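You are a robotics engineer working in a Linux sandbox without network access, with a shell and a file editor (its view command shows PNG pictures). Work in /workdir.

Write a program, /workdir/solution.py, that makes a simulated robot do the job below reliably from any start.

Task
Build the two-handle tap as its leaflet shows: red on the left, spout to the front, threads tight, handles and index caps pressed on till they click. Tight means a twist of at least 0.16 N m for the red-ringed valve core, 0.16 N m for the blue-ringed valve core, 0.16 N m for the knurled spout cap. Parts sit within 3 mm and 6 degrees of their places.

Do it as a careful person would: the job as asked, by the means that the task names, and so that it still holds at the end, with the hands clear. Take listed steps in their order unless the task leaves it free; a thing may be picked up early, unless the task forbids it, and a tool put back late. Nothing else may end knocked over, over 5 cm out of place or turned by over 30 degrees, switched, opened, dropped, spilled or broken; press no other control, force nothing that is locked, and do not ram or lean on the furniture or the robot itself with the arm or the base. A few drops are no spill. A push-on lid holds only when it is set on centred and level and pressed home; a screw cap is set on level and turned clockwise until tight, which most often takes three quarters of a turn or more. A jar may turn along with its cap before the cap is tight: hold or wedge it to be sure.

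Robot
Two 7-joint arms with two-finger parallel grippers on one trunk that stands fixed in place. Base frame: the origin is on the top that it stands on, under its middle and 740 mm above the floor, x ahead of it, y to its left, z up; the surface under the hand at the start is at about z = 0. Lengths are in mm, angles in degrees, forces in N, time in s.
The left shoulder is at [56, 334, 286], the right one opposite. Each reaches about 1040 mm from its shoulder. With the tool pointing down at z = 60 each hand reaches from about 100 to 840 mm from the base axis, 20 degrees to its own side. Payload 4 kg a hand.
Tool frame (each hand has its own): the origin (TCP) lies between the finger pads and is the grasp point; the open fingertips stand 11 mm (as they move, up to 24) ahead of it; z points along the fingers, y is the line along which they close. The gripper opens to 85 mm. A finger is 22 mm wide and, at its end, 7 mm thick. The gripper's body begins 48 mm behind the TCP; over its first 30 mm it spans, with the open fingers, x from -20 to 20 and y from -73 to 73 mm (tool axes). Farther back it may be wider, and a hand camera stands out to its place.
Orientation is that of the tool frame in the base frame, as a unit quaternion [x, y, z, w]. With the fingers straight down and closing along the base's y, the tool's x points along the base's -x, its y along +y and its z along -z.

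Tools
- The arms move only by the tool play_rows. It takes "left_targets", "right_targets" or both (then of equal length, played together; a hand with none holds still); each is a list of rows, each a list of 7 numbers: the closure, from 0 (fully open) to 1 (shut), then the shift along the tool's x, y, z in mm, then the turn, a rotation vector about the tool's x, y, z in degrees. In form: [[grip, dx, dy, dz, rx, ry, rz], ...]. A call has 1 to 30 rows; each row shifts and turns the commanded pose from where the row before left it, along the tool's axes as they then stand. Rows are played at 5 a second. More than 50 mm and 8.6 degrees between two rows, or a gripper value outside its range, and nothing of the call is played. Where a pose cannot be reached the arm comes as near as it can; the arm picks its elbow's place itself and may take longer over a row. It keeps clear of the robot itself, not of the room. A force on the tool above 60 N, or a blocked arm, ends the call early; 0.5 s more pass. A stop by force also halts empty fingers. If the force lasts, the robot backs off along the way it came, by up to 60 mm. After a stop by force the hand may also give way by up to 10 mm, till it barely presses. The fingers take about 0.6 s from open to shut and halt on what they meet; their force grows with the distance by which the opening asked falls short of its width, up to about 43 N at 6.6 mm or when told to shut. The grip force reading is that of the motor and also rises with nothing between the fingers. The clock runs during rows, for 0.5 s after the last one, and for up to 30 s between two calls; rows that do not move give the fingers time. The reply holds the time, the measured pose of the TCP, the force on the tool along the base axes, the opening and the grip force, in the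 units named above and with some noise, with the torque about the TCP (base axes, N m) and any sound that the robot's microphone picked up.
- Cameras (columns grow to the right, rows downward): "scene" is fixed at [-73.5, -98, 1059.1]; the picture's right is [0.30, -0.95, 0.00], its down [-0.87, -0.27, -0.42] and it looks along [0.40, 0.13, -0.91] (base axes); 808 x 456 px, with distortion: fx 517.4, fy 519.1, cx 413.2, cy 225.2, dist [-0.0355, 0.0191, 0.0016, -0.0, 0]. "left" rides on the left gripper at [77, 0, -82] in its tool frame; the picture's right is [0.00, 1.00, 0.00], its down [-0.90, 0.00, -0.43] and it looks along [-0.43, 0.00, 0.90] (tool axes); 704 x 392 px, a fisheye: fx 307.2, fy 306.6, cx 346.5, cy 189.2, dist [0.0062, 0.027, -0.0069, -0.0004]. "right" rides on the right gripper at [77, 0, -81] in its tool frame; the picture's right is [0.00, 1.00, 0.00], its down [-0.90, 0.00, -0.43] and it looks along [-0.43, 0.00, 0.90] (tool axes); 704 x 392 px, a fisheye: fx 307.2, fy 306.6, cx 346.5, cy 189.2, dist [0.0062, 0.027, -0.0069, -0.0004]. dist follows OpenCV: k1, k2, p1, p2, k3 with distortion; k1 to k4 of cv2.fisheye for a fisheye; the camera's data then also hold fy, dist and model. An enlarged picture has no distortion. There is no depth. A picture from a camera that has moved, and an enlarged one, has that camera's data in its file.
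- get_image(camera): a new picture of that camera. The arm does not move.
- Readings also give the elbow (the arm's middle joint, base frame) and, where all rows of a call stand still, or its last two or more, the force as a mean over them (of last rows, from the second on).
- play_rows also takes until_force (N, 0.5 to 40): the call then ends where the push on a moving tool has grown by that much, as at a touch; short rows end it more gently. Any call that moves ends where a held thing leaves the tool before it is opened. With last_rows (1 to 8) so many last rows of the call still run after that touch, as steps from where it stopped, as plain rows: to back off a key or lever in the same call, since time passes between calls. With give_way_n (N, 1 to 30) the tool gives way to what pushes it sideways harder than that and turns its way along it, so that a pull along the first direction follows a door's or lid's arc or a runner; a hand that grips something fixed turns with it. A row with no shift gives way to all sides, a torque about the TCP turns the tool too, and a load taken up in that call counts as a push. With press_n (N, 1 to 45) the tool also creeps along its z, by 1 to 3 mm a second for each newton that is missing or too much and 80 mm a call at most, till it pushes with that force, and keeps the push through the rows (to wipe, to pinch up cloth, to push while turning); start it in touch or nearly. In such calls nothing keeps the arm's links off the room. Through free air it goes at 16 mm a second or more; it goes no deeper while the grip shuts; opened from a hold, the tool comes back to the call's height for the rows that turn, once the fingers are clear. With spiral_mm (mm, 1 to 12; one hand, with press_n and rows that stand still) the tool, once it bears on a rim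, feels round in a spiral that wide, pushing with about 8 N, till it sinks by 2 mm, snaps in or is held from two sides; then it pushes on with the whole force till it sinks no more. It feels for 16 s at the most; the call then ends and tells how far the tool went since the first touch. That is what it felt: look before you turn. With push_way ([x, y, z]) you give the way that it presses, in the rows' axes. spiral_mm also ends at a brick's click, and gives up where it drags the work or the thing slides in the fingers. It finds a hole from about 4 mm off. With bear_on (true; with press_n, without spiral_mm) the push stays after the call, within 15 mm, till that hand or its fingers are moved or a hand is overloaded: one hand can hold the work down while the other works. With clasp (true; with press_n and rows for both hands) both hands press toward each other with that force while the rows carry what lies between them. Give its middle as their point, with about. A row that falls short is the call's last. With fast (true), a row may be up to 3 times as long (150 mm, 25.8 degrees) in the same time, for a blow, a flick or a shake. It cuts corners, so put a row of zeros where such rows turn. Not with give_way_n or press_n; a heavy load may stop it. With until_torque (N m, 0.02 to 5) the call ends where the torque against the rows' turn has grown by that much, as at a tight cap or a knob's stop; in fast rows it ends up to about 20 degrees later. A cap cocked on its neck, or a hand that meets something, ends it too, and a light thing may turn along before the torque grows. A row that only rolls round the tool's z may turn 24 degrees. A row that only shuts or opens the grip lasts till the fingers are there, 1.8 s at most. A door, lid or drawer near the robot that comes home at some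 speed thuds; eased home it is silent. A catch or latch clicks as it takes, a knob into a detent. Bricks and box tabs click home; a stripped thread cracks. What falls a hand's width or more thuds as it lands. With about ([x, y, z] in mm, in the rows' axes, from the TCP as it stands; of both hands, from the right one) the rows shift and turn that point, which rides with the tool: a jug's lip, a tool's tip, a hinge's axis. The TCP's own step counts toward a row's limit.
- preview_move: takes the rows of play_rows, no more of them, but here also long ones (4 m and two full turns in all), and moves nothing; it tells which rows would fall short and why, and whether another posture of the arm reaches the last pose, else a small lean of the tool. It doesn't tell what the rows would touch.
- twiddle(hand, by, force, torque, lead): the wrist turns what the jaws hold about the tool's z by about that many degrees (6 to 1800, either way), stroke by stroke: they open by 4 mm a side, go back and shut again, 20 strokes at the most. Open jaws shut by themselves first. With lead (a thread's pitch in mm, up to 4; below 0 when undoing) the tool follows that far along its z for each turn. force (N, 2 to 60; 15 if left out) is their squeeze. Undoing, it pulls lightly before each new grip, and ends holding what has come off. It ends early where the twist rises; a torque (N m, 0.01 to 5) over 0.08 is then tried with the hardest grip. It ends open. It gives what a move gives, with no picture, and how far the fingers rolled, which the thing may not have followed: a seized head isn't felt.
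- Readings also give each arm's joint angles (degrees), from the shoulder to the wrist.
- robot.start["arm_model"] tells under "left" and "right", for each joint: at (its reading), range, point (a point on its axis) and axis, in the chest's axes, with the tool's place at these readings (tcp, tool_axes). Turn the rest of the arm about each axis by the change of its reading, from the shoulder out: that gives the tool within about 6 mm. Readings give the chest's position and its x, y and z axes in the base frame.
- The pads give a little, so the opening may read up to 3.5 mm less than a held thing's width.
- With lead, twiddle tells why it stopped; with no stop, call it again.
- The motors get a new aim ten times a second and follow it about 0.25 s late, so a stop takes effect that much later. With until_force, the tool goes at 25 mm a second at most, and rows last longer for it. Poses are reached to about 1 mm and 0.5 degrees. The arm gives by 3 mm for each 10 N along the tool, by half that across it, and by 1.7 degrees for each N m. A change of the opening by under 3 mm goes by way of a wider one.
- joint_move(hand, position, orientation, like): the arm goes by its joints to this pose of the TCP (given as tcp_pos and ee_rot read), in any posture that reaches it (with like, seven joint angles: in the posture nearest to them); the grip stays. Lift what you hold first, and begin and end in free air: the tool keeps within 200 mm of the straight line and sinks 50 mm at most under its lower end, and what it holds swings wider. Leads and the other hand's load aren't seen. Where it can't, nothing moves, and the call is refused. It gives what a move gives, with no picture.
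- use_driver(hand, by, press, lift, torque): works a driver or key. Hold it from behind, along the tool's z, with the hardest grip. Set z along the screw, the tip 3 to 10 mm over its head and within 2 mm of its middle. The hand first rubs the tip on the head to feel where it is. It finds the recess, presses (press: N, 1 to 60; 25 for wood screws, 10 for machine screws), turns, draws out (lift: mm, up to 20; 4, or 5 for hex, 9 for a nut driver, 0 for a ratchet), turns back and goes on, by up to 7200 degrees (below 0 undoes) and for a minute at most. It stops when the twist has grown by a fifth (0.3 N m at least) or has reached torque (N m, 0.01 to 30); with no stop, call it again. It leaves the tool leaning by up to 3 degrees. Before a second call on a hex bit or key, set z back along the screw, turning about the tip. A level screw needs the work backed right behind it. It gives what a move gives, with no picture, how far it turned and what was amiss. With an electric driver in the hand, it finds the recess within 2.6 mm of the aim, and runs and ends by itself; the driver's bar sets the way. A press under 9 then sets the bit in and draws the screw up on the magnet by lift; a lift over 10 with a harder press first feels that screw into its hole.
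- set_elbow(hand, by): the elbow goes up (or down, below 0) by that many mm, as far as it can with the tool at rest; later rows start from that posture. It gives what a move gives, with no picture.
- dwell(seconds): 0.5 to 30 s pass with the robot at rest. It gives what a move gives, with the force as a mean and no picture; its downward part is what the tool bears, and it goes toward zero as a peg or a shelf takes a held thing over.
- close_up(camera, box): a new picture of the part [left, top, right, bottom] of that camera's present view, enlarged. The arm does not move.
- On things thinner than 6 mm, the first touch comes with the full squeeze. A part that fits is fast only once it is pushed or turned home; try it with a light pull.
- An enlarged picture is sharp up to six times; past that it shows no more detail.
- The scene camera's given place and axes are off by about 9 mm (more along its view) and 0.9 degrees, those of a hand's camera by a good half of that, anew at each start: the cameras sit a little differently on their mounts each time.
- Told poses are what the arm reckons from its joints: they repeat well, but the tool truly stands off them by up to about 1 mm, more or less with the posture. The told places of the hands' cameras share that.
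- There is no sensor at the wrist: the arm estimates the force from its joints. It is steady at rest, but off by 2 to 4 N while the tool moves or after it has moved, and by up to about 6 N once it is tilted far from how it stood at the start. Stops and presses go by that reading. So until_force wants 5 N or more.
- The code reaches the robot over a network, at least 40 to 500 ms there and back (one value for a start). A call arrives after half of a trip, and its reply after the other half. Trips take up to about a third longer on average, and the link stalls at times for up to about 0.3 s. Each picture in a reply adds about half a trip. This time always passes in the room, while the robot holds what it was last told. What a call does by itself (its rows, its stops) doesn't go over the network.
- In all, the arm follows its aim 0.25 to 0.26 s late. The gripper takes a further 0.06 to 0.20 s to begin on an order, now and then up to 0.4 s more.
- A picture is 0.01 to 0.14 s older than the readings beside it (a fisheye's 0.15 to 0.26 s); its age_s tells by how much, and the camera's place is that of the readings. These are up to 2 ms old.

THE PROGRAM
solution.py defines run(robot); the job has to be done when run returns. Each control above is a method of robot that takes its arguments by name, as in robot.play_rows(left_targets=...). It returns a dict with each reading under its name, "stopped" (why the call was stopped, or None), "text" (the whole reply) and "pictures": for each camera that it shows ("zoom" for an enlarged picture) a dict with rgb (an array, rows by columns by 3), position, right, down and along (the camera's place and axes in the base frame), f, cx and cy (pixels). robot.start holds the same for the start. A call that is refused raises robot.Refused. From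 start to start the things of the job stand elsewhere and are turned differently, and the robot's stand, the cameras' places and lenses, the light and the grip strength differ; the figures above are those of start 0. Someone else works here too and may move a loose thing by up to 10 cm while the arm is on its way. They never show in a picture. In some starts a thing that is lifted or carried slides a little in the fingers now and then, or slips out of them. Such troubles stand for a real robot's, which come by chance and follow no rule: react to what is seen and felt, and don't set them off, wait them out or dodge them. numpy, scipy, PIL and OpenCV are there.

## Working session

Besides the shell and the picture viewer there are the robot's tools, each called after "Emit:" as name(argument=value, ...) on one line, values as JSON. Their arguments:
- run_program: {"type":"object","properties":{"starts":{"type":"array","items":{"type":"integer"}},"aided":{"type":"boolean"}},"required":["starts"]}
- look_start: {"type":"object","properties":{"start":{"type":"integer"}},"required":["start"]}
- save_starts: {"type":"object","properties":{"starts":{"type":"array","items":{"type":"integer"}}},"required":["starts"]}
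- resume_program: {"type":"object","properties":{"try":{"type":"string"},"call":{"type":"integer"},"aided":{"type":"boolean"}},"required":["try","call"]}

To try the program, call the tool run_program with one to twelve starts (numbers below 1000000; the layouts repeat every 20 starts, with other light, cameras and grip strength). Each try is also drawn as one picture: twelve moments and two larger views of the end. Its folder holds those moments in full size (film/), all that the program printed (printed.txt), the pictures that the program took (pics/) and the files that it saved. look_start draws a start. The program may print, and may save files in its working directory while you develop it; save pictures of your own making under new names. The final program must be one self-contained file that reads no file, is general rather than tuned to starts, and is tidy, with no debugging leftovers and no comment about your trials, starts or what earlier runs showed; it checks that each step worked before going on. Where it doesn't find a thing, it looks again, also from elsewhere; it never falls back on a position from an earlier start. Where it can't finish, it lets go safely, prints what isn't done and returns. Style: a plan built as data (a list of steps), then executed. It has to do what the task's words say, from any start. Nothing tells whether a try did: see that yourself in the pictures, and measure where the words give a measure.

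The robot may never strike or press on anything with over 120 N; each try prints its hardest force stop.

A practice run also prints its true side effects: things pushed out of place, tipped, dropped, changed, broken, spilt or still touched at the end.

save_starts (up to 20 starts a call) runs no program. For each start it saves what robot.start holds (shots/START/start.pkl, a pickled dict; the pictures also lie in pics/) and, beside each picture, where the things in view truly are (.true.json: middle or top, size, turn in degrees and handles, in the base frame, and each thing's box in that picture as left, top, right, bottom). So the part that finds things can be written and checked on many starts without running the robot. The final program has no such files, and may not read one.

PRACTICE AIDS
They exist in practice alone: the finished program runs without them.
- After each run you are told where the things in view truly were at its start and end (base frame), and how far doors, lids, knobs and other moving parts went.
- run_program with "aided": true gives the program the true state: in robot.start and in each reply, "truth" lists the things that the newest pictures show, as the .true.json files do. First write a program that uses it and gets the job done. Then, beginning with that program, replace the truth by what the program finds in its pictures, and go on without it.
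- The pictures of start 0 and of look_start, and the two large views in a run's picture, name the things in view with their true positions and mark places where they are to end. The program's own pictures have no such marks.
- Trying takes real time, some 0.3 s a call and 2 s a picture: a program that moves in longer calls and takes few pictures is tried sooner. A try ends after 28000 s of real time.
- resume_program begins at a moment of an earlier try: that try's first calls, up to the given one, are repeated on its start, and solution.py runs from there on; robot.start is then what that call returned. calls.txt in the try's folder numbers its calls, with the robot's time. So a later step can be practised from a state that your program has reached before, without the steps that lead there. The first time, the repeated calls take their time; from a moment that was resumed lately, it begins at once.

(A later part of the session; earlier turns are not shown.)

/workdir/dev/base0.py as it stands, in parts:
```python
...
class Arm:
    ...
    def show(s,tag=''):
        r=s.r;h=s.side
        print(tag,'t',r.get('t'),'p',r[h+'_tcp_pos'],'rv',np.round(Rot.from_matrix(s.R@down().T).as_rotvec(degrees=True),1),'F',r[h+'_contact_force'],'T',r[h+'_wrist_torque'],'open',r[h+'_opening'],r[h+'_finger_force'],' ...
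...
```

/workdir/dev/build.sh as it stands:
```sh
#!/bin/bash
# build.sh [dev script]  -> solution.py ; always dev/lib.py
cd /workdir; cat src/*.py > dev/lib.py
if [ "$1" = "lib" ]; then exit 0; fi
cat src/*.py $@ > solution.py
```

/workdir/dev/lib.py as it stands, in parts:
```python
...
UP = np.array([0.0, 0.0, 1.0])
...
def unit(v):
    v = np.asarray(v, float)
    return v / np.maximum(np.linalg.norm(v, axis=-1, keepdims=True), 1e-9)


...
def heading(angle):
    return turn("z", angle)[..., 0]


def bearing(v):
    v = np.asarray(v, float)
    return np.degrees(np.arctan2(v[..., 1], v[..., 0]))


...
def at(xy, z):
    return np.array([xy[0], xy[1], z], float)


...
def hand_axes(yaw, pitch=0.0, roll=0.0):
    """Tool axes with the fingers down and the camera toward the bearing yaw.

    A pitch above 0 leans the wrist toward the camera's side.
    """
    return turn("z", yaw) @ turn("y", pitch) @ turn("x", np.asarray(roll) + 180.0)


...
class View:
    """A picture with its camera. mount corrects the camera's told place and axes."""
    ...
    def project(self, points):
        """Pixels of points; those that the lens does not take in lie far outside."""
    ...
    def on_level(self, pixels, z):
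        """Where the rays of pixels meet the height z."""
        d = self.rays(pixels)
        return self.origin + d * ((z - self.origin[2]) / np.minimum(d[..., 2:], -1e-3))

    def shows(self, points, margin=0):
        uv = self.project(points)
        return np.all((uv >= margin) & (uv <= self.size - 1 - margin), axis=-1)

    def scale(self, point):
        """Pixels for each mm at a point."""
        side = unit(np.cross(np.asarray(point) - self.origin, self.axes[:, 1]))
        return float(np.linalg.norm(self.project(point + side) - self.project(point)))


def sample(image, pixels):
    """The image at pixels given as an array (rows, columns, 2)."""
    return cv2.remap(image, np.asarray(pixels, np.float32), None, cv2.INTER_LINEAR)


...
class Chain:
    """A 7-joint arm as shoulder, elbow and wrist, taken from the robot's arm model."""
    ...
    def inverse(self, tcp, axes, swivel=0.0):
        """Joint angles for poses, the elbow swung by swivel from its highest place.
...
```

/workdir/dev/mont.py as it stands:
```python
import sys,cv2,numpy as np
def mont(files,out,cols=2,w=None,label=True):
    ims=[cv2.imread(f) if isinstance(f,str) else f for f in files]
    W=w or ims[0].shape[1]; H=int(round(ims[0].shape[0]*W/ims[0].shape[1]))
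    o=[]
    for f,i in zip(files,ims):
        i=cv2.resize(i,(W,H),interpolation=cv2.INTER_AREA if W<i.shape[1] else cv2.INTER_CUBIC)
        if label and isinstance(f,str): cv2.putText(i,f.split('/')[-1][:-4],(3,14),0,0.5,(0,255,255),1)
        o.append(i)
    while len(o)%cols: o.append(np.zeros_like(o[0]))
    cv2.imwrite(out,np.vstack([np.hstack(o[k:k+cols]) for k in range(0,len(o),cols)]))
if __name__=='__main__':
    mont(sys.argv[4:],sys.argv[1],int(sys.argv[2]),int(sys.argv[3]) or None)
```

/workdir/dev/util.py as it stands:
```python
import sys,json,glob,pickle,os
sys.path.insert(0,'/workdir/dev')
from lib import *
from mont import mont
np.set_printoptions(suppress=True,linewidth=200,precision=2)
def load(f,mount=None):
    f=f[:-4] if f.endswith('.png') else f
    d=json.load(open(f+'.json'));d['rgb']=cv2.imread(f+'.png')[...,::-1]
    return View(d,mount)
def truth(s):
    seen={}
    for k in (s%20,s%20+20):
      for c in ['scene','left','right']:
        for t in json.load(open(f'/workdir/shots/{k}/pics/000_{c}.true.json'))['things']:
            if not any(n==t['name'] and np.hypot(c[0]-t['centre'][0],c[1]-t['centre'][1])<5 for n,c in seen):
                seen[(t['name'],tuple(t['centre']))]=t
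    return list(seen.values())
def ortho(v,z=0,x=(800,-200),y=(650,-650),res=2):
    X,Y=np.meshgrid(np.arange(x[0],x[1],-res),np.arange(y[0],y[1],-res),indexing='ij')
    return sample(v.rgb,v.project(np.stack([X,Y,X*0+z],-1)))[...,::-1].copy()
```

View /workdir/dev/a.png

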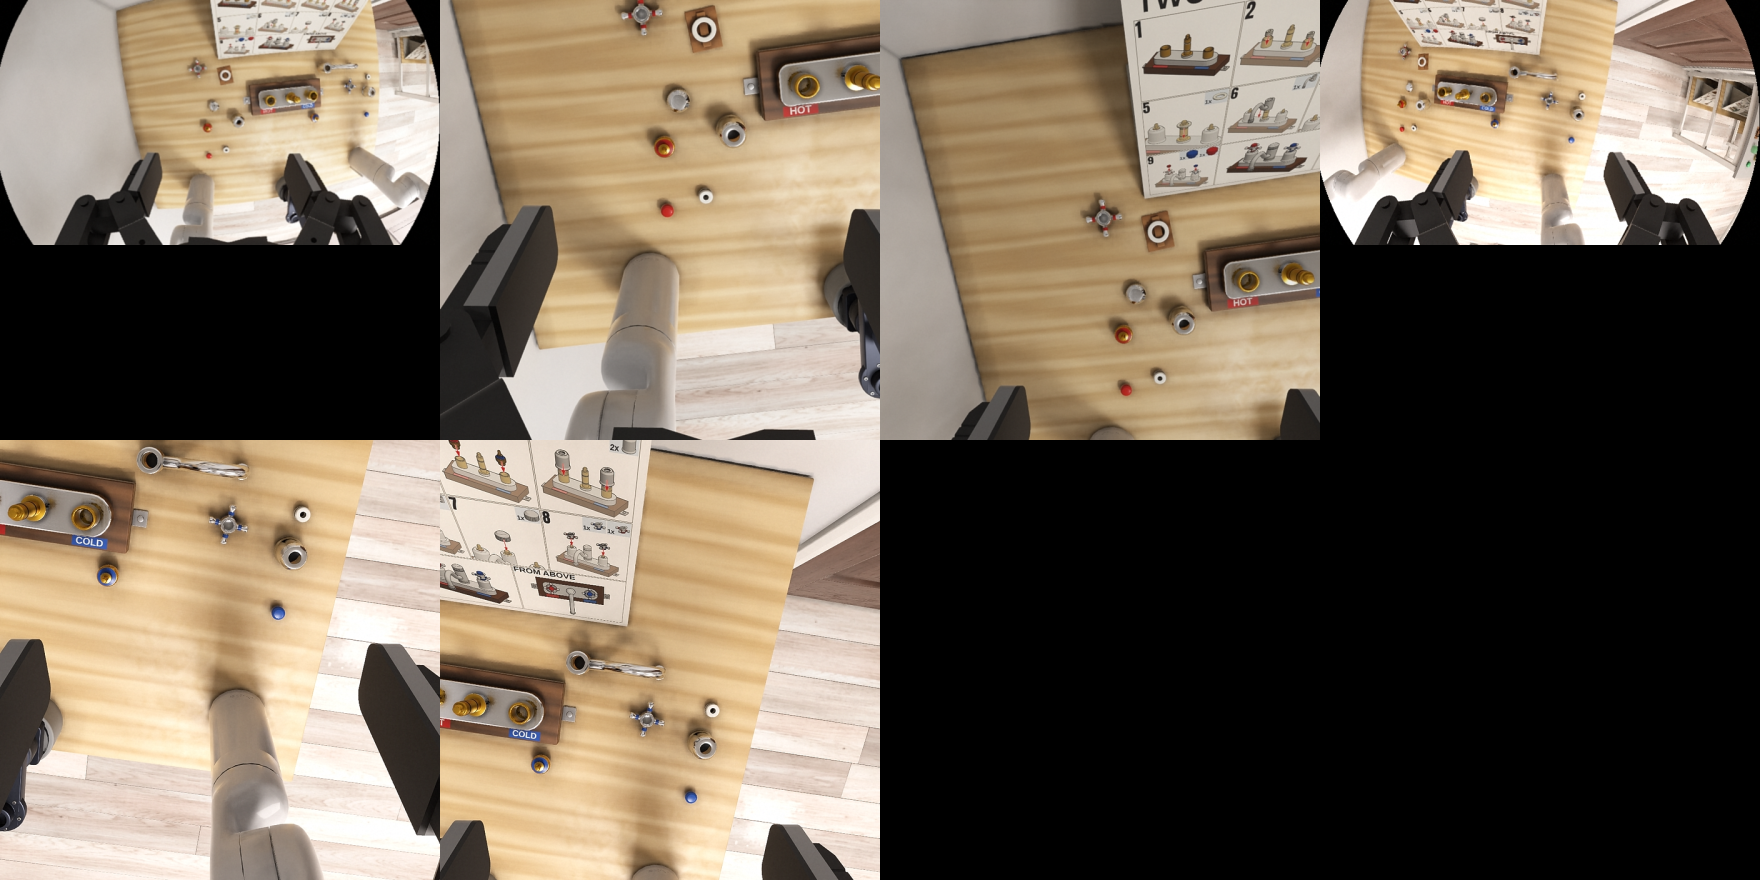

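```bash
cd /workdir; cat > dev/t_geo.py <<'EOF'
def run(robot):
    s=robot.start
    C={h:Chain(s['arm_model'][h],s['chest position']) for h in('left','right')}
    P={}
    def jm(h,p,R):
        q,sp=C[h].inverse(np.array(p,float),R)
        r=robot.joint_move(hand=h,position=list(map(float,p)),orientation=Rotation.from_matrix(R).as_quat().tolist(),like=q.tolist())
        print(r['t'],q.round(),r[h+'_joint angles'],np.round(r[h+'_tcp_pos']-np.array(p),1),r['stopped'])
        P[h]=(np.array(p,float),R)
    def zoom(h,pt,half):
        pic=dict(s['pictures'][h]);R0=Rotation.from_quat(s[h+'_ee_rot']).as_matrix();p,R=P[h]
        pic['position']=p+R@R0.T@(pic['position']-s[h+'_tcp_pos'])
        for k in('right','down','along'): pic[k]=R@R0.T@pic[k]
        v=View(pic);pt=np.array(pt,float);uv=v.project(pt);r=half*v.scale(pt)
        box=[*(uv-r),*(uv+r)]
        try: print(np.round(box),robot.close_up(camera=h,box=[float(b) for b in box])['text'])
        except robot.Refused as e: print('refused',box,e)
    jm('left',[400,200,250],hand_axes(0))
    jm('right',[400,-150,300],hand_axes(-90,64))
    zoom('right',[400,200,350],160)
    jm('left',[400,200,250],hand_axes(-90))
    zoom('right',[400,200,350],160)
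    robot.play_rows(left_targets=[[.55,0,0,0,0,0,0]])
    zoom('right',[400,200,350],160)
    robot.play_rows(left_targets=[[0,0,0,0,0,0,0]])
    jm('left',[390,220,520],hand_axes(-8,-12))
    jm('right',[300,-100,250],hand_axes(-20,55))
    robot.get_image(camera='right')
    jm('right',[0,-170,200],hand_axes(-100,30)@np.eye(3)) if 0 else None
    B=np.array([362,0,60.])
    for yaw in(0,90,150,-75):
        jm('right',B+[0,0,110]-30*heading(yaw),hand_axes(yaw))
        zoom('right',B,110)
        zoom('right',B+[0,-76,0],35)
        zoom('right',B+[0,0,30],40)
    def touch(p,g,d):
        jm('right',p,hand_axes(0))
        robot.play_rows(right_targets=[[g,0,0,0,0,0,0]])
        r=robot.play_rows(right_targets=[[g,0,0,d/30,0,0,0]]*30,until_force=6)
        print('TOUCH',g,r['right_tcp_pos'],r['right_contact_force'],r['stopped'])
        r=robot.play_rows(right_targets=[[g,0,0,-30,0,0,0]]*3)
    touch([362,0,160],1,45)
    touch([362+13,-76,110],1,45)
    touch([362,-38,80],1,45)
    touch([362-42,-38,70],1,45)
    for g in(1,.65,.45,0): touch([280,-180,45],g,45)
EOF
dev/build.sh dev/t_geo.py
```

```text
(no output)
```

Emit:
run_program(starts=[0], aided=true)

```text
start 0: the program ran to its end; ended at 141 s after 59 calls; force stops 1, the hardest at 60 N; side effects: none; picture: runs/008_start0/film.png
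truly, at the start (base frame, mm): valve seat middle [195.0, 223.0, 7.0], turned 28.0 degrees; chrome shroud middle [295.0, 173.0, 22.0], turned -102.0 degrees; valve seat middle [397.0, -365.0, 7.0], turned 7.0 degrees; chrome shroud middle [340.0, -359.0, 22.0], turned -21.0 degrees; slide ring middle [445.0, 195.0, 10.0], turned -85.0 degrees; swivel spout middle [441.0, -204.0, 40.0], turned 2.0 degrees; red-ringed valve core middle [284.0, 275.0, 23.0], turned -145.0 degrees; red-ringed cross handle middle [477.0, 278.0, 12.0], turned -92.0 degrees; red index cap middle [179.0, 286.0, 8.0], turned -51.0 degrees; blue-ringed valve core middle [268.0, -101.0, 23.0], turned -110.0 degrees; blue-ringed cross handle middle [367.0, -263.0, 12.0], turned -96.0 degrees; blue index cap middle [246.0, -360.0, 8.0], turned -115.0 degrees; knurled spout cap middle [349.0, 245.0, 10.0], turned -82.0 degrees; two-handle tap leaflet middle [598.0, 2.0, 133.0], turned -89.0 degrees; ring rest middle [445.0, 195.0, 4.0], turned -85.0 degrees
truly, at the end (base frame, mm): valve seat middle [195.0, 223.0, 7.0], turned 28.0 degrees; chrome shroud middle [295.0, 173.0, 22.0], turned -102.0 degrees; valve seat middle [397.0, -365.0, 7.0], turned 7.0 degrees; chrome shroud middle [340.0, -359.0, 22.0], turned -21.0 degrees; slide ring middle [445.0, 195.0, 10.0], turned -85.0 degrees; swivel spout middle [441.0, -204.0, 40.0], turned 2.0 degrees; red-ringed valve core middle [284.0, 275.0, 23.0], turned -145.0 degrees; red-ringed cross handle middle [477.0, 278.0, 12.0], turned -92.0 degrees; red index cap middle [179.0, 286.0, 8.0], turned -51.0 degrees; blue-ringed valve core middle [268.0, -101.0, 23.0], turned -110.0 degrees; blue-ringed cross handle middle [367.0, -263.0, 12.0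], turned -96.0 degrees; blue index cap middle [246.0, -360.0, 8.0], turned -115.0 degrees; knurled spout cap middle [349.0, 245.0, 10.0], turned -82.0 degrees; two-handle tap leaflet middle [598.0, 2.0, 133.0], turned -89.0 degrees; ring rest middle [445.0, 195.0, 4.0], turned -85.0 degrees
 on the tool changed by as much as was asked; the commanded pose now lies on the row's line, as far along as the tool got
84.2 [ 39.  28.   0. 111.   0.  41. -39.] [38.1, 28.2, -0.8, 110.8, 0.5, 41.0, -39.0] [ 0.   0.1 -0.2] None
TOUCH 1 [375.1, -75.6, 93.9] [-2.6, 2.0, 1.3] stopped in row 14 (right hand): the force on the tool changed by as much as was asked; the commanded pose now lies on the row's line, as far along as the tool got
92.4 [ 44.  33.   0. 110.   0.  37. -44.] [42.7, 32.5, -1.1, 109.0, 0.9, 38.8, -44.1] [ 1.5 -2.   5. ] stopped (right hand): the force on the tool passed its limit at 60 N (the readings are from after the stop); the commanded pose is now the measured one
TOUCH 1 [363.8, -40.1, 85.0] [-0.6, 0.1, -0.2] stopped in row 3 (right hand): the force on the tool changed by as much as was asked; the commanded pose now lies on the row's line, as far along as the tool got
98.5 [ 48.  32.  -0. 116.   0.  33. -48.] [47.3, 31.9, -1.2, 115.2, 1.1, 33.3, -49.1] [-0.6  0.1  0. ] None
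TOUCH 1 [319.9, -38.0, 68.1] [-0.6, 0.2, 0.2] stopped in row 4 (right hand): the force on the tool changed by as much as was asked; the commanded pose now lies on the row's line, as far along as the tool got
105.4 [ 34.  27.  -0. 139.   0.  14. -34.] [33.1, 27.3, -1.1, 139.2, 2.2, 13.7, -35.9] [-0.4 -0.5  0. ] None
TOUCH 1 [280.3, -180.2, 23.8] [0.8, 2.8, -0.2] stopped in row 16 (right hand): the force on the tool changed by as much as was asked; the commanded pose now lies on the row's line, as far along as the tool got
114.0 [ 34.  27.  -0. 139.   0.  14. -34.] [33.2, 27.4, -1.0, 139.0, 2.1, 13.8, -35.9] [ 0.2  0.1 -0.5] None
TOUCH 0.65 [280.3, -180.0, 23.6] [-0.5, 1.2, 0.9] stopped in row 16 (right hand): the force on the tool changed by as much as was asked; the commanded pose now lies on the row's line, as far along as the tool got
122.9 [ 34.  27.  -0. 139.   0.  14. -34.] [33.3, 27.4, -0.9, 139.0, 1.9, 13.8, -35.7] [ 0.5  0.4 -0.7] None
TOUCH 0.45 [280.0, -180.1, 21.6] [-1.1, 0.5, 0.7] stopped in row 18 (right hand): the force on the tool changed by as much as was asked; the commanded pose now lies on the row's line, as far along as the tool got
132.2 [ 34.  27.  -0. 139.   0.  14. -34.] [33.5, 27.3, -0.8, 138.9, 1.7, 13.9, -35.6] [-0.1  0.3 -0.1] None
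TOUCH 0 [280.1, -179.8, 11.1] [0.0, 0.7, 0.8] stopped in row 26 (right hand): the force on the tool changed by as much as was asked; the commanded pose now lies on the row's line, as far along as the tool got
```

```bash
cd /workdir; head -22 runs/008_start0/printed.txt; python3 - <<'EOF'
import sys;sys.path.insert(0,'dev')
from util import *
F=sorted(glob.glob('runs/008_start0/pics/*.png'))[3:]
print([os.path.basename(f) for f in F])
ims=[]
for f in F[:3]:
    v=load(f)
    Z,X=np.meshgrid(np.arange(230,-40,-.4),np.arange(-110,110,.4),indexing='ij')
    im=sample(v.rgb,v.project(np.stack([X+400,X*0+200,Z+250],-1)))[...,::-1].copy()
    im=(255*(im/255.)**.6).astype(np.uint8)
    for z in range(-20,230,20): im[int((230-z)/.4),::3]=(0,0,255);cv2.putText(im,str(z),(0,int((230-z)/.4)),0,.4,(0,0,255))
    for x in range(-100,110,20): im[::3,int((x+110)/.4)]=(0,0,255);cv2.putText(im,str(x),(int((x+110)/.4),670),0,.4,(0,0,255))
    ims.append(im)
mont(ims,'dev/a.png',3)
EOF
```

```text
9.8 [ 21.  11.   0. 105.  -0.  64. -21.] [19.5, 11.3, -1.4, 104.9, 0.2, 63.8, -20.9] [-0.3 -0.1  0.2] None
19.6 [-16.  21.  -0. 119. -61.  80. -39.] [-15.6, 21.2, 0.6, 118.9, -61.2, 79.9, -38.8] [0.4 0.4 0.3] None
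[239. 140. 453. 353.] 2.87 times; it has an f, cx and cy of its own
25.7 [ 21.  11.   0. 105.  -0.  64.  69.] [20.5, 11.1, -0.4, 105.2, 0.2, 63.5, 68.7] [-0.1 -0.3 -0.4] None
[239. 140. 453. 353.] 2.87 times; it has an f, cx and cy of its own
[239. 140. 453. 353.] 2.87 times; it has an f, cx and cy of its own
34.8 [ 21.  -1.   0.  69.   3. 100. -12.] [24.3, -0.9, 3.5, 69.0, 2.8, 100.3, -11.8] [ 0.  -0.4  0.9] None
37.5 [ 17.  37.  -0.  91. -30.  99. -28.] [16.1, 36.9, -0.8, 91.5, -29.4, 99.0, -28.6] [-0.1  0.3 -0.5] None
41.4 [ 51.  25.   0. 102.   0.  53. -51.] [51.3, 24.9, 1.3, 101.8, -0.6, 53.6, -49.6] [ 0.2 -0.6  0.2] None
refused [np.float64(172.63122657408445), np.float64(-48.59240655024449), np.float64(519.1919164599717), np.float64(297.9682833356427)] -48.59240655024449 is not a number from 0 to 392
[409.  76. 512. 180.] 5.45 times; it has an f, cx and cy of its own
[272.  64. 419. 211.] 4.42 times; it has an f, cx and cy of its own
48.7 [ 45.  25.   0. 102.   0.  53.  45.] [44.5, 24.5, -0.2, 102.6, 0.0, 52.8, 45.5] [-0.1  0.2 -0.1] None
refused [np.float64(172.63122657408445), np.float64(-48.59240655024449), np.float64(519.1919164599717), np.float64(297.9682833356427)] -48.59240655024449 is not a number from 0 to 392
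[298. 179. 393. 274.] 7.16 times; it has an f, cx and cy of its own
[272.  64. 419. 211.] 4.42 times; it has an f, cx and cy of its own
54.2 [ 44.  28.   0.  97.  -0.  55. 106.] [40.9, 27.9, -3.9, 96.8, 2.1, 55.2, 104.2] [0.  0.2 0.1] None
refused [np.float64(172.6312265740907), np.float64(-48.59240655023815), np.float64(519.1919164599653), np.float64(297.96828333563656)] -48.59240655023815 is not a number from 0 to 392
[203. 130. 301. 229.] 6.32 times; it has an f, cx and cy of its own
[272.  64. 419. 211.] 4.42 times; it has an f, cx and cy of its own
68.2 [  51.   29.    0.   95.   -0.   56. -126.] [51.9, 28.7, 1.9, 95.2, -0.9, 56.1, -124.6] [-0.3  0.2  0.5] None
refused [np.float64(172.6312265740844), np.float64(-48.59240655024453), np.float64(519.1919164599716), np.float64(297.9682833356427)] -48.59240655024453 is not a number from 0 to 392
['005_zoom.png', '008_zoom.png', '010_zoom.png', '015_right.png', '018_zoom.png', '019_zoom.png', '022_zoom.png', '023_zoom.png', '026_zoom.png', '027_zoom.png', '030_zoom.png']
```

View /workdir/dev/a.png

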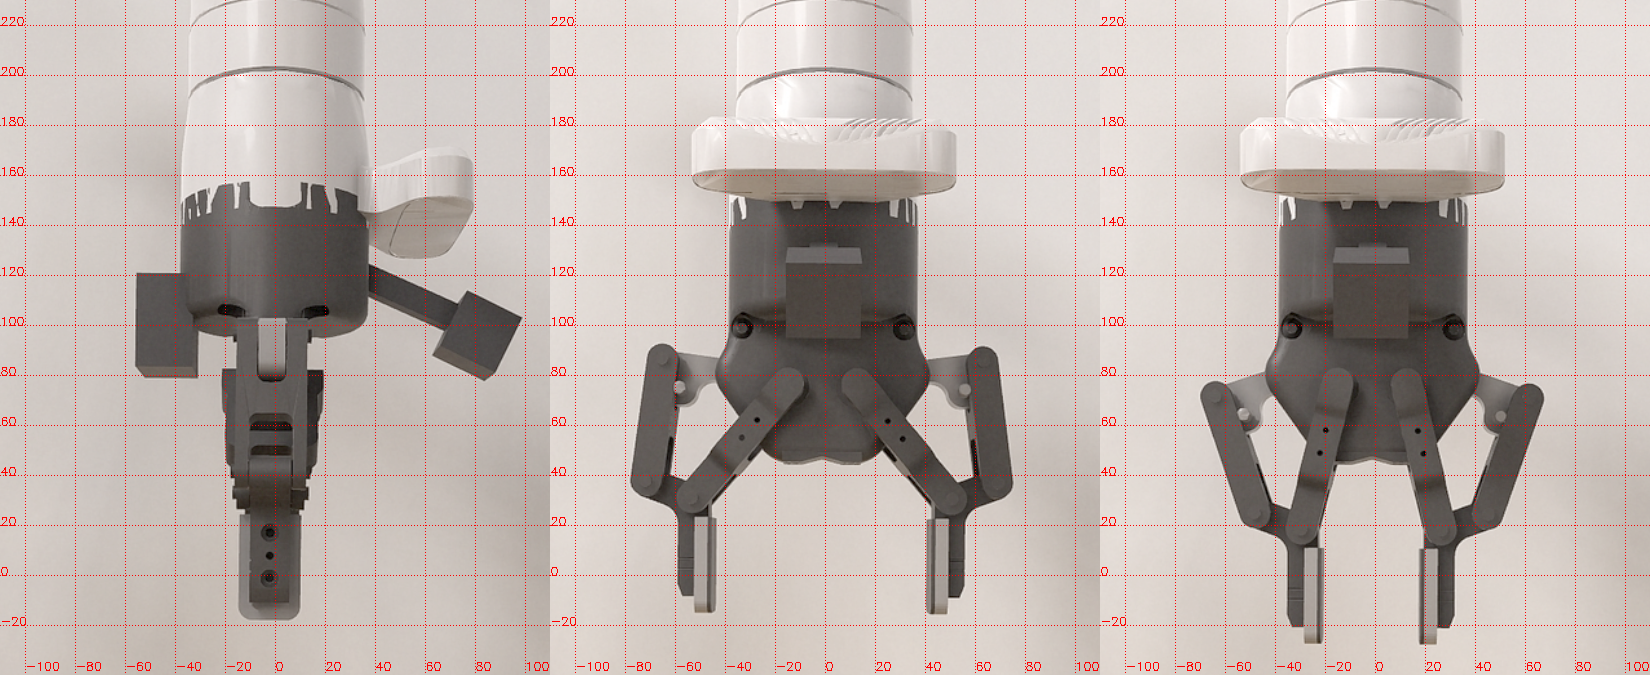

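```bash
cd /workdir; grep TOUCH runs/008_start0/printed.txt | cut -c1-60 | head -2
cat > src/35_edges.py <<'EOF'
# ---------------------------------------------------------------- fitting round edges

@dataclass
class Edges:
    """Edge points found in a view, with the circle (radius, height) that each belongs to."""
    view: View
    circles: np.ndarray
    spokes: np.ndarray
    pixels: np.ndarray
    normals: np.ndarray
    sought: int

    def misses(self, foot, axis=UP, view=None):
        """How far (pixels) the points lie from the circles of a part at this pose."""
        spokes = unit(self.spokes - np.outer(self.spokes @ axis, axis))
        points = foot + spokes * self.circles[:, :1] + axis * self.circles[:, 1:]
        return (((view or self.view).project(points) - self.pixels) * self.normals).sum(axis=1)


def rim_points(view, shape, foot, axis=UP, hidden=None, count=90):
    """Circles, spokes, pixels and picture normals of the points of a part's rims that show."""
    first = unit(np.cross(axis, view.axes[:, np.abs(axis @ view.axes).argmin()]))
    ring = heading(np.arange(count) * 360 / count) @ np.array([first, np.cross(axis, first), axis])
    spokes = np.tile(ring, (len(shape.rims), 1))
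    circles = np.repeat(np.array(shape.rims, float), count, axis=0)
    local = spokes * circles[:, :1] + axis * circles[:, 1:]
    sight = unit(view.origin - foot - local)
    way = local + sight * np.arange(1.0, 60.0, 1.5)[:, None, None]
    height = way @ axis
    radius = np.linalg.norm(way - height[..., None] * axis, axis=-1)
    keep = ~shape.contains(radius, height).any(axis=0) & view.shows(foot + local, 3)
    if hidden is not None:
        keep &= ~hidden(foot + way).any(axis=0)
    points = foot + local[keep]
    pixels = view.project(points)
    tangents = unit(view.project(points + 0.1 * np.cross(axis, spokes[keep])) - pixels)
    return circles[keep], spokes[keep], pixels, tangents[:, ::-1] * [1, -1]


def match_rims(view, shape, foot, reach, axis=UP, hidden=None):
    """The pixel of the part's top where its rims match best, within reach of a guess."""
    top = foot + axis * shape.height
    shrink = min(1.0, 3.0 / view.scale(top))
    small = cv2.resize(view.rgb, None, fx=shrink, fy=shrink, interpolation=cv2.INTER_AREA)
    small = cv2.GaussianBlur(small.astype(np.float32), (0, 0), 0.7)
    gx, gy = (cv2.Sobel(small, -1, dx, 1 - dx, scale=0.125) for dx in (1, 0))
    strength = (gx * gx + gy * gy).sum(axis=2) + 100
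    fields = [(gx * gx - gy * gy).sum(axis=2) / strength, 2 * (gx * gy).sum(axis=2) / strength]
    _, _, pixels, normals = rim_points(view, shape, foot, axis, hidden)
    centre = view.project(top)
    if len(pixels) < 20:
        return centre
    offsets = np.round((pixels - centre) * shrink).astype(int)
    half = np.abs(offsets).max()
    doubled = heading(2 * bearing(normals))
    score = 0
    for k, values in enumerate(fields):
        kernel = np.zeros((2 * half + 1, 2 * half + 1), np.float32)
        np.add.at(kernel, (offsets[:, 1] + half, offsets[:, 0] + half), doubled[:, k])
        score = score + cv2.filter2D(values, -1, kernel, borderType=cv2.BORDER_CONSTANT)
    places = (np.moveaxis(np.indices(score.shape)[::-1], 0, -1) + 0.5) / shrink - 0.5
    score[np.linalg.norm(places - centre, axis=-1) > reach * view.scale(top)] = -np.inf
    return places.reshape(-1, 2)[score.argmax()]


def trace_rims(view, shape, foot, window, axis=UP, hidden=None):
    """The sharpest edge within window (mm) of each rim point."""
    circles, spokes, pixels, normals = rim_points(view, shape, foot, axis, hidden)
    if not len(pixels):
        return Edges(view, circles, spokes, pixels, normals, 1)
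    half = max(2.0, window * view.scale(foot + axis * shape.height))
    steps = np.arange(-np.ceil(half) - 2, np.ceil(half) + 2.1, 0.5)
    lines = sample(view.rgb, pixels[:, None] + normals[:, None] * steps[:, None]).astype(float)
    slope = np.linalg.norm(ndimage.gaussian_filter1d(lines, 2.0, axis=1, order=1), axis=2) * 2
    peaks = (slope == ndimage.maximum_filter1d(slope, 3, axis=1)) & (np.abs(steps) <= half)
    best = (np.sqrt(slope) * peaks * np.exp(-0.7 * (steps / half) ** 2)).argmax(axis=1)
    rows = np.arange(len(best))
    before, peak, after = (slope[rows, best + k] for k in (-1, 0, 1))
    shift = steps[best] + 0.25 * (after - before) / np.maximum(2 * peak - before - after, 1e-6)
    keep = peaks[rows, best] & (peak > 4)
    found = pixels + normals * shift[:, None]
    return Edges(view, circles[keep], spokes[keep], found[keep], normals[keep], len(pixels))


@dataclass
class Fit:
    """A part's pose, and the share of its rims that was found there."""
    foot: np.ndarray
    axis: np.ndarray
    quality: float
    edges: Edges


def refine(view, shape, pose, guess, spread, hidden=None):
    """Fits the numbers of pose(numbers) -> (foot, axis), which may stray from guess by spread."""
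    numbers = guess = np.asarray(guess, float)
    for window in (1.2, 0.7, 0.4):
        foot, axis = pose(numbers)
        edges = trace_rims(view, shape, foot, window, axis, hidden)
        if len(edges.pixels) < 20:
            return Fit(foot, axis, 0.0, edges)
        numbers = least_squares(
            lambda n: np.append(edges.misses(*pose(n)), (n - guess) / spread),
            numbers, loss="soft_l1", f_scale=0.4, max_nfev=15).x
    foot, axis = pose(numbers)
    near = max(0.8, 0.2 * view.scale(foot))
    return Fit(foot, axis, (np.abs(edges.misses(foot, axis)) < near).sum() / edges.sought, edges)


def fit_upright(view, shape, foot, reach, hidden=None):
    """Finds a part that stands upright at the height of foot, within reach of it."""
    z = foot[2]
    top = view.on_level(match_rims(view, shape, foot, reach, UP, hidden), z + shape.height)
    return refine(view, shape, lambda xy: (at(xy, z), UP), top[:2], 10.0, hidden)


EOF
cat > src/20_shapes.py <<'EOF'
# ---------------------------------------------------------------- the kit

@dataclass(frozen=True)
class Shape:
    """A turned part: its outline and its sharp rims as (radius, height), and its bore."""
    outline: tuple
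    rims: tuple
    bore: float = -1.0

    @property
    def height(self):
        return self.outline[-1][1]

    @property
    def radius(self):
        return max(r for r, _ in self.outline)

    def contains(self, radius, height):
        r, z = np.array(self.outline, float).T
        return ((radius < np.interp(height, z, r) - 0.15) & (radius > self.bore + 0.15)
                & (height > 0.15) & (height < self.height - 0.15))


EOF
dev/build.sh lib
python3 - <<'EOF'
import sys;sys.path.insert(0,'dev')
from util import *
P='runs/008_start0/pics/'
ims=[cv2.imread(P+f'{n:03d}_zoom.png') for n in (18,22,26,30,19,23,27)]
im=cv2.imread(P+'015_right.png');ims.append(cv2.resize(im[:,156:548],(704,704)))
mont(ims,'dev/a.png',4,400)
EOF
```

```text
TOUCH 1 [362.0, -0.1, 138.5] [1.1, 1.3, 1.7] stopped in row 
TOUCH 1 [375.1, -75.6, 93.9] [-2.6, 2.0, 1.3] stopped in row
```

View /workdir/dev/a.png

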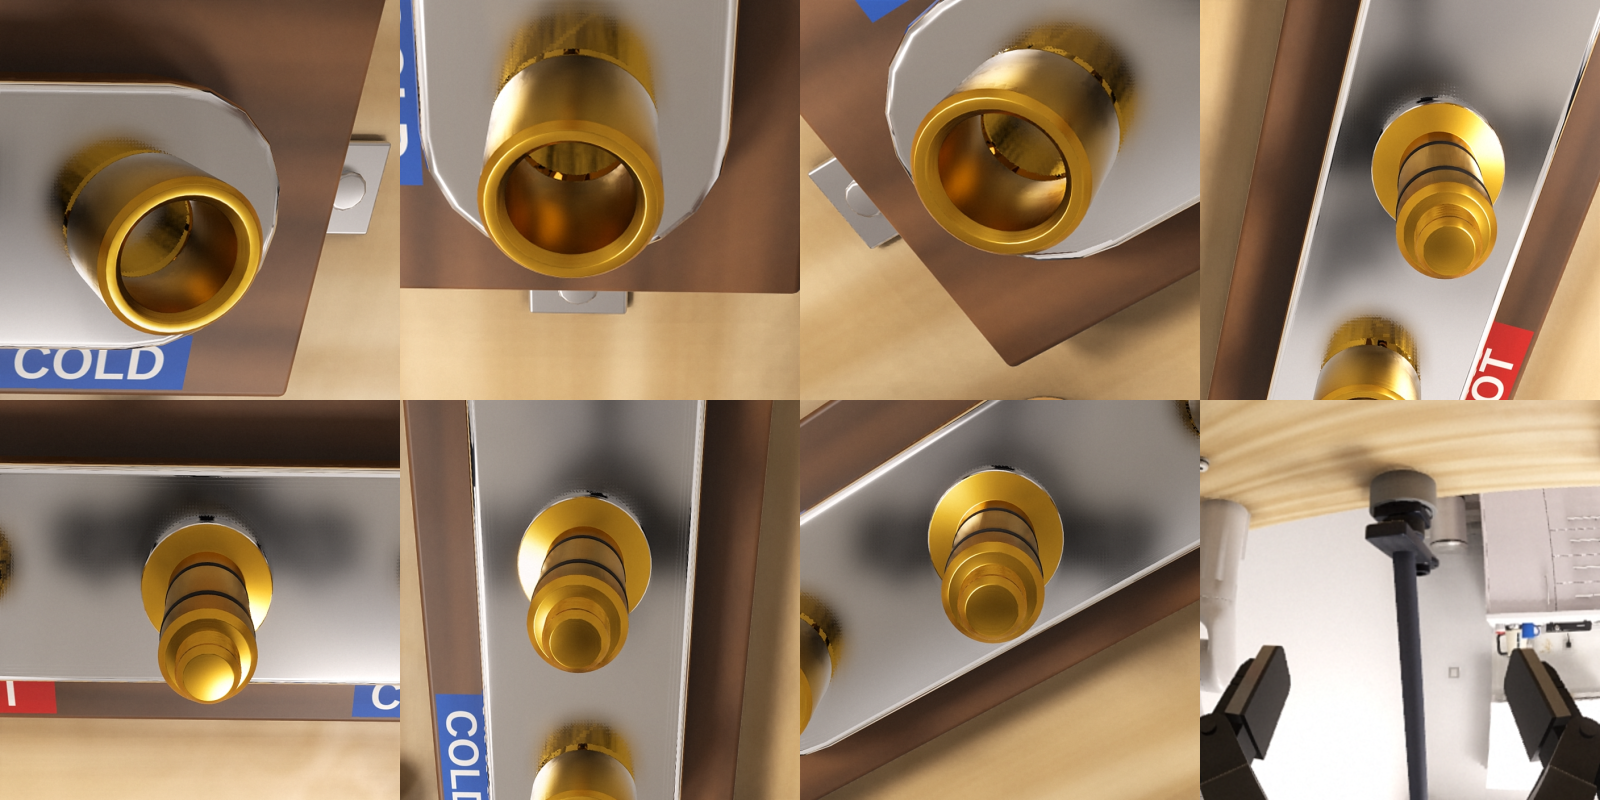

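```bash
cd /workdir; cat > dev/geo1.py <<'EOF'
import sys;sys.path.insert(0,'dev')
from util import *
A='runs/008_start0/pics/%03d_zoom';B='runs/004_start0/pics/%03d_zoom'
obs=[(A%18,0,(184,260),1.76),(A%22,0,(170,192),1.76),(A%26,0,(202,172),1.76),(A%30,1,(249,250),1.76),(A%19,1,(207,278),1.76),(A%23,1,(175,244),1.76),(A%27,1,(189,210),1.76),
(B%54,0,(255,191),1.273),(B%58,1,(235,225),1.273),(B%19,0,(290,372),1.273),(B%18,1,(337,568),704/644)]
def res(p):
    return np.concatenate([load(f,p[:6]).project(p[6+3*k:9+3*k])-np.array(uv)*s for f,k,uv,s in obs]+[[(p[11]-114.3)*10]])
r=least_squares(res,[0]*6+[362,-76,70,362,0,114])
print(r.x,r.fun.round(1))
M=r.x[:6];np.save('dev/M0.npy',M)
def tri(a,b):
    def f(p): return np.concatenate([load(B%n,M).project(p)-np.array(uv)*s for n,uv,s in(a,b)])
    r=least_squares(f,[350,-200,20]);print(r.x,r.fun.round(1));return r.x
s1=704/644;s2=1.273
P={'seat':(2,tri((2,(339,354),s1),(24,(306,264),s2))),'shroud':(5,tri((5,(336,457),s1),(29,(288,275),s2))),'index':(7,tri((7,(339,364),s1),(34,(311,250),s2))),
'handle':(9,tri((9,(343,383),s1),(38,(297,277),s2))),'core':(12,tri((12,(332,464),s1),(44,(295,272),s2))),'cup':(19,r.x[6:9]),'post':(18,r.x[9:12])}
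pickle.dump(P,open('dev/P0.pkl','wb'))
ims=[]
for k,(n,p) in P.items():
    v=load(B%n,M);u=unit(np.cross(p-v.origin,UP));z0={'cup':25,'post':43}.get(k,-8);k_=7
    Z,X=np.meshgrid(np.arange(z0+76,z0,-1/k_),np.arange(-32,32,1/k_),indexing='ij')
    im=sample(v.rgb,v.project(at(p,0)+X[...,None]*u+Z[...,None]*UP))[...,::-1].copy()
    for z in range(int(np.ceil(z0/5+.01))*5,z0+76,5): y=int((z0+76-z)*k_);im[y,::3]=(0,0,255);cv2.putText(im,str(z),(0,y),0,.4,(0,0,255))
    for x in range(-30,32,5): im[::3,int((x+32)*k_)]=(0,0,255);cv2.putText(im,str(x),(int((x+32)*k_),10),0,.35,(0,0,255))
    ims.append(im)
mont(ims,'dev/a.png',4)
EOF
python3 dev/geo1.py
```

```text
[ -1.26   0.02   2.19  -0.7   -0.2   -0.64 356.51 -71.47  69.8  356.48   0.19 114.47] [-5.5 -2.3  0.4 12.6 -0.1  0.6 -1.1  0.8  2.6 -1.2 -0.5  0.1  3.7 -0.7  0.6 -2.3 -1.5 -0.4  2.9 -5.2 -1.5 -1.7  1.7]
[ 398.35 -365.28   15.77] [-1.6 -0.   0.6  0.3]
[ 340.91 -358.16   45.71] [ 1.7  0.  -1.1 -0.6]
[ 247.45 -359.4    18.72] [ 0.5  0.  -0.2 -0.1]
[ 368.81 -262.83   24.99] [ 0.6  0.  -0.4 -0.2]
[ 269.04 -101.05   47.28] [ 0.8  0.  -0.4 -0.2]
```

View /workdir/dev/a.png

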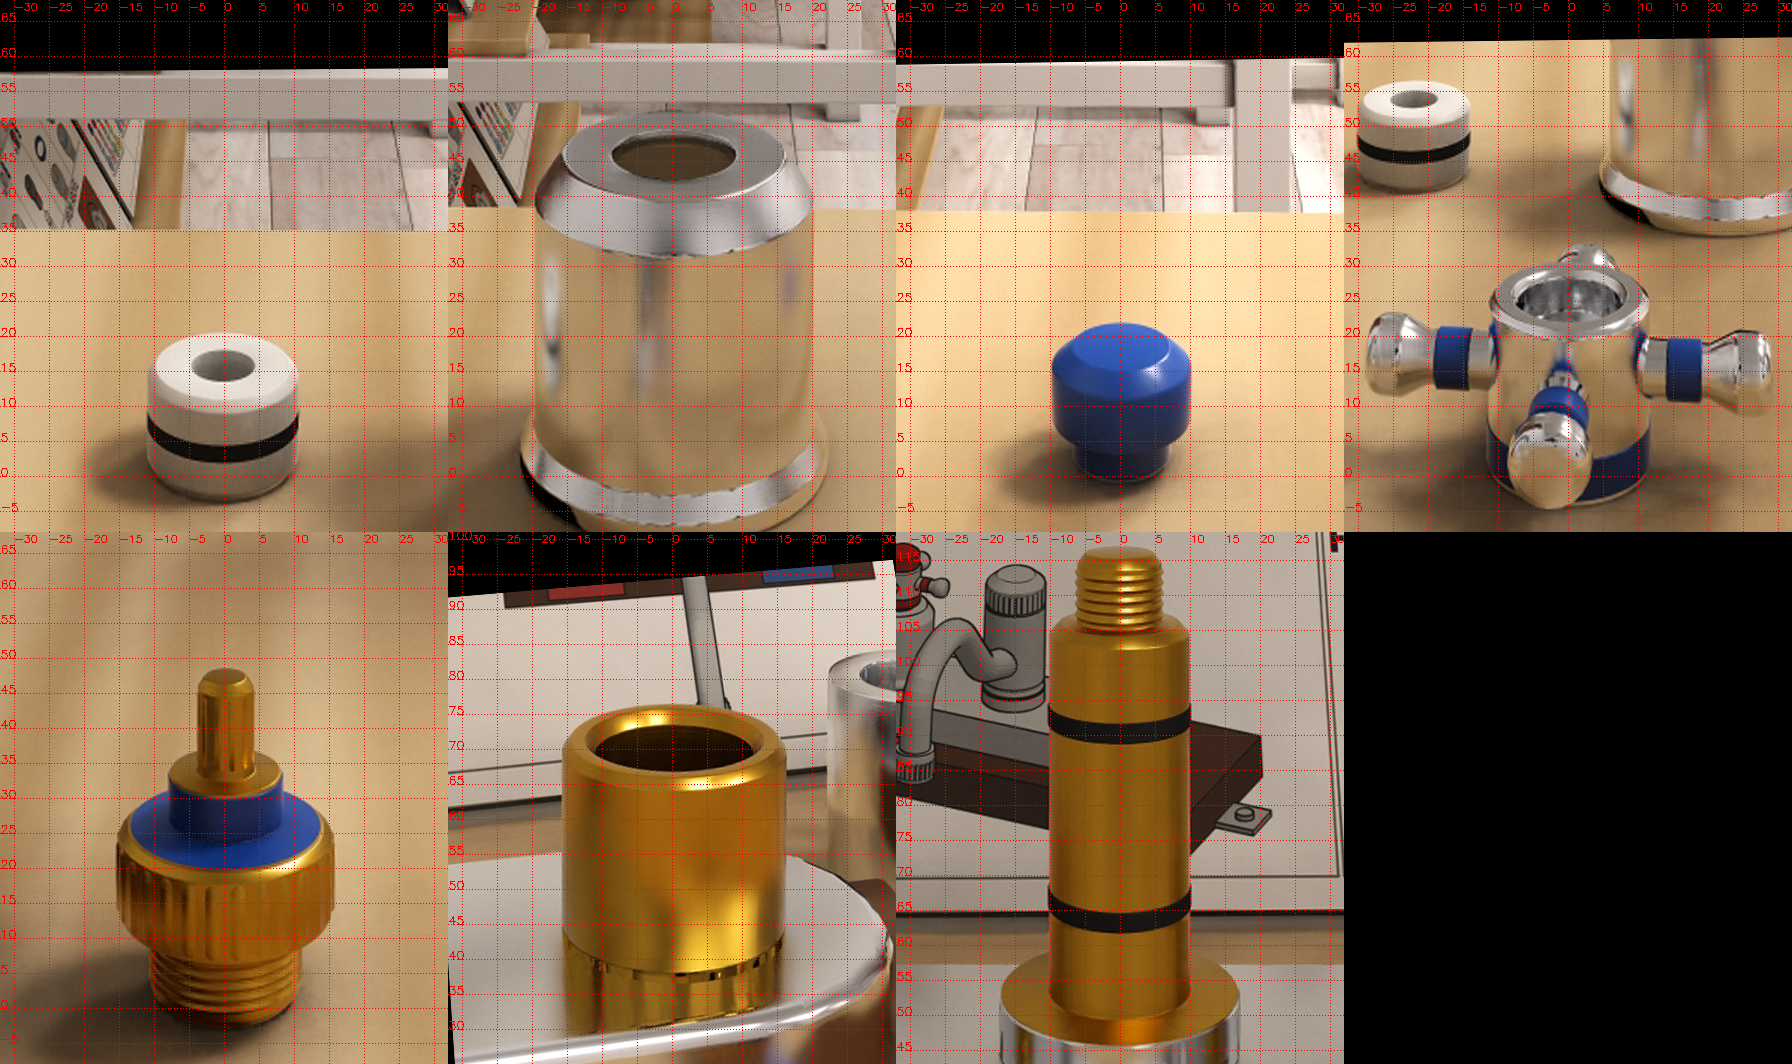

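```bash
cd /workdir
cat > dev/geo2.py <<'EOF'
import sys;sys.path.insert(0,'dev')
from util import *
M=np.load('dev/M0.npy')
def plane(v,o,u,w,ur,wr,k,g):
    Z,X=np.meshgrid(np.arange(wr[1],wr[0],-1/k),np.arange(ur[0],ur[1],1/k),indexing='ij')
    im=sample(v.rgb,v.project(np.array(o)+X[...,None]*np.array(u)+Z[...,None]*np.array(w)))[...,::-1].copy()
    im=(255*(im/255.)**.75).astype(np.uint8)
    for z in range(int(np.ceil(wr[0]/g+.01))*g,wr[1],g): y=int((wr[1]-z)*k);im[y,::3]=(0,0,255);cv2.putText(im,str(z),(0,y),0,.4,(0,0,255))
    for x in range(int(np.ceil(ur[0]/g))*g,ur[1],g): im[::3,int((x-ur[0])*k)]=(0,0,255);cv2.putText(im,str(x),(int((x-ur[0])*k),10),0,.35,(0,0,255))
    return im
if __name__=='__main__':
  S=lambda s:View(pickle.load(open(f'shots/{s}/start.pkl','rb'))['pictures']['scene'])
  ims=[plane(load('runs/008_start0/pics/015_right',M),[0,0,0],[0,1,0],UP,(-150,150),(-30,270),1.6,25),
  plane(S(17),[0,0,0],[1,0,0],UP,(-175,125),(-50,250),1.6,25),
  plane(S(17),[0,0,0],[1,0,0],UP,(-600,300),(-100,800),1.6/3,100),
  plane(load('runs/002_start0/pics/010_zoom'),[356.5,0,22],[0,-1,0],[1,0,0],(-160,160),(-160,160),1.5,20),
  plane(load('runs/007_start0/pics/010_zoom',M),[441,-204,48],[0,-1,0],[1,0,0],(-80,80),(-80,80),3,10),
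  plane(load('runs/004_start0/pics/014_zoom',M),[441,-145,0],[0,-1,0],UP,(-10,140),(-30,120),3.2,10)]
  mont(ims,'dev/a.png',3)
  # leaflet top left corner from several scene views
  for s,uv in((0,(377,37)),(1,(1457-808,68)),(5,(1070-808,22)),(19,(1270-808,523-456))):
    L=[t for t in truth(s) if 'leaflet' in t['name']][0];print(S(s).on_level(np.array(uv,float),265)-L['centre'],L['yaw'])
  for s,uv in((0,(366,165)),(1,(1361-808,172)),(5,(1104-808,160)),(19,(1228-808,612-456))):
    L=[t for t in truth(s) if 'leaflet' in t['name']][0];print(S(s).on_level(np.array(uv,float),2)-L['centre'],L['yaw'])
EOF
python3 dev/geo2.py
```

```text
[ 56.68 208.67 132.  ] -89.0
[ 77.09 229.18 132.  ] -90.0
[ 78.18 212.55 132.  ] -90.0
[  4.97 214.17 132.  ] -87.0
[ -91.93  201.75 -131.  ] -89.0
[ -76.23  255.59 -131.  ] -90.0
[ -71.12  213.06 -131.  ] -90.0
[-137.91  213.51 -131.  ] -87.0
```

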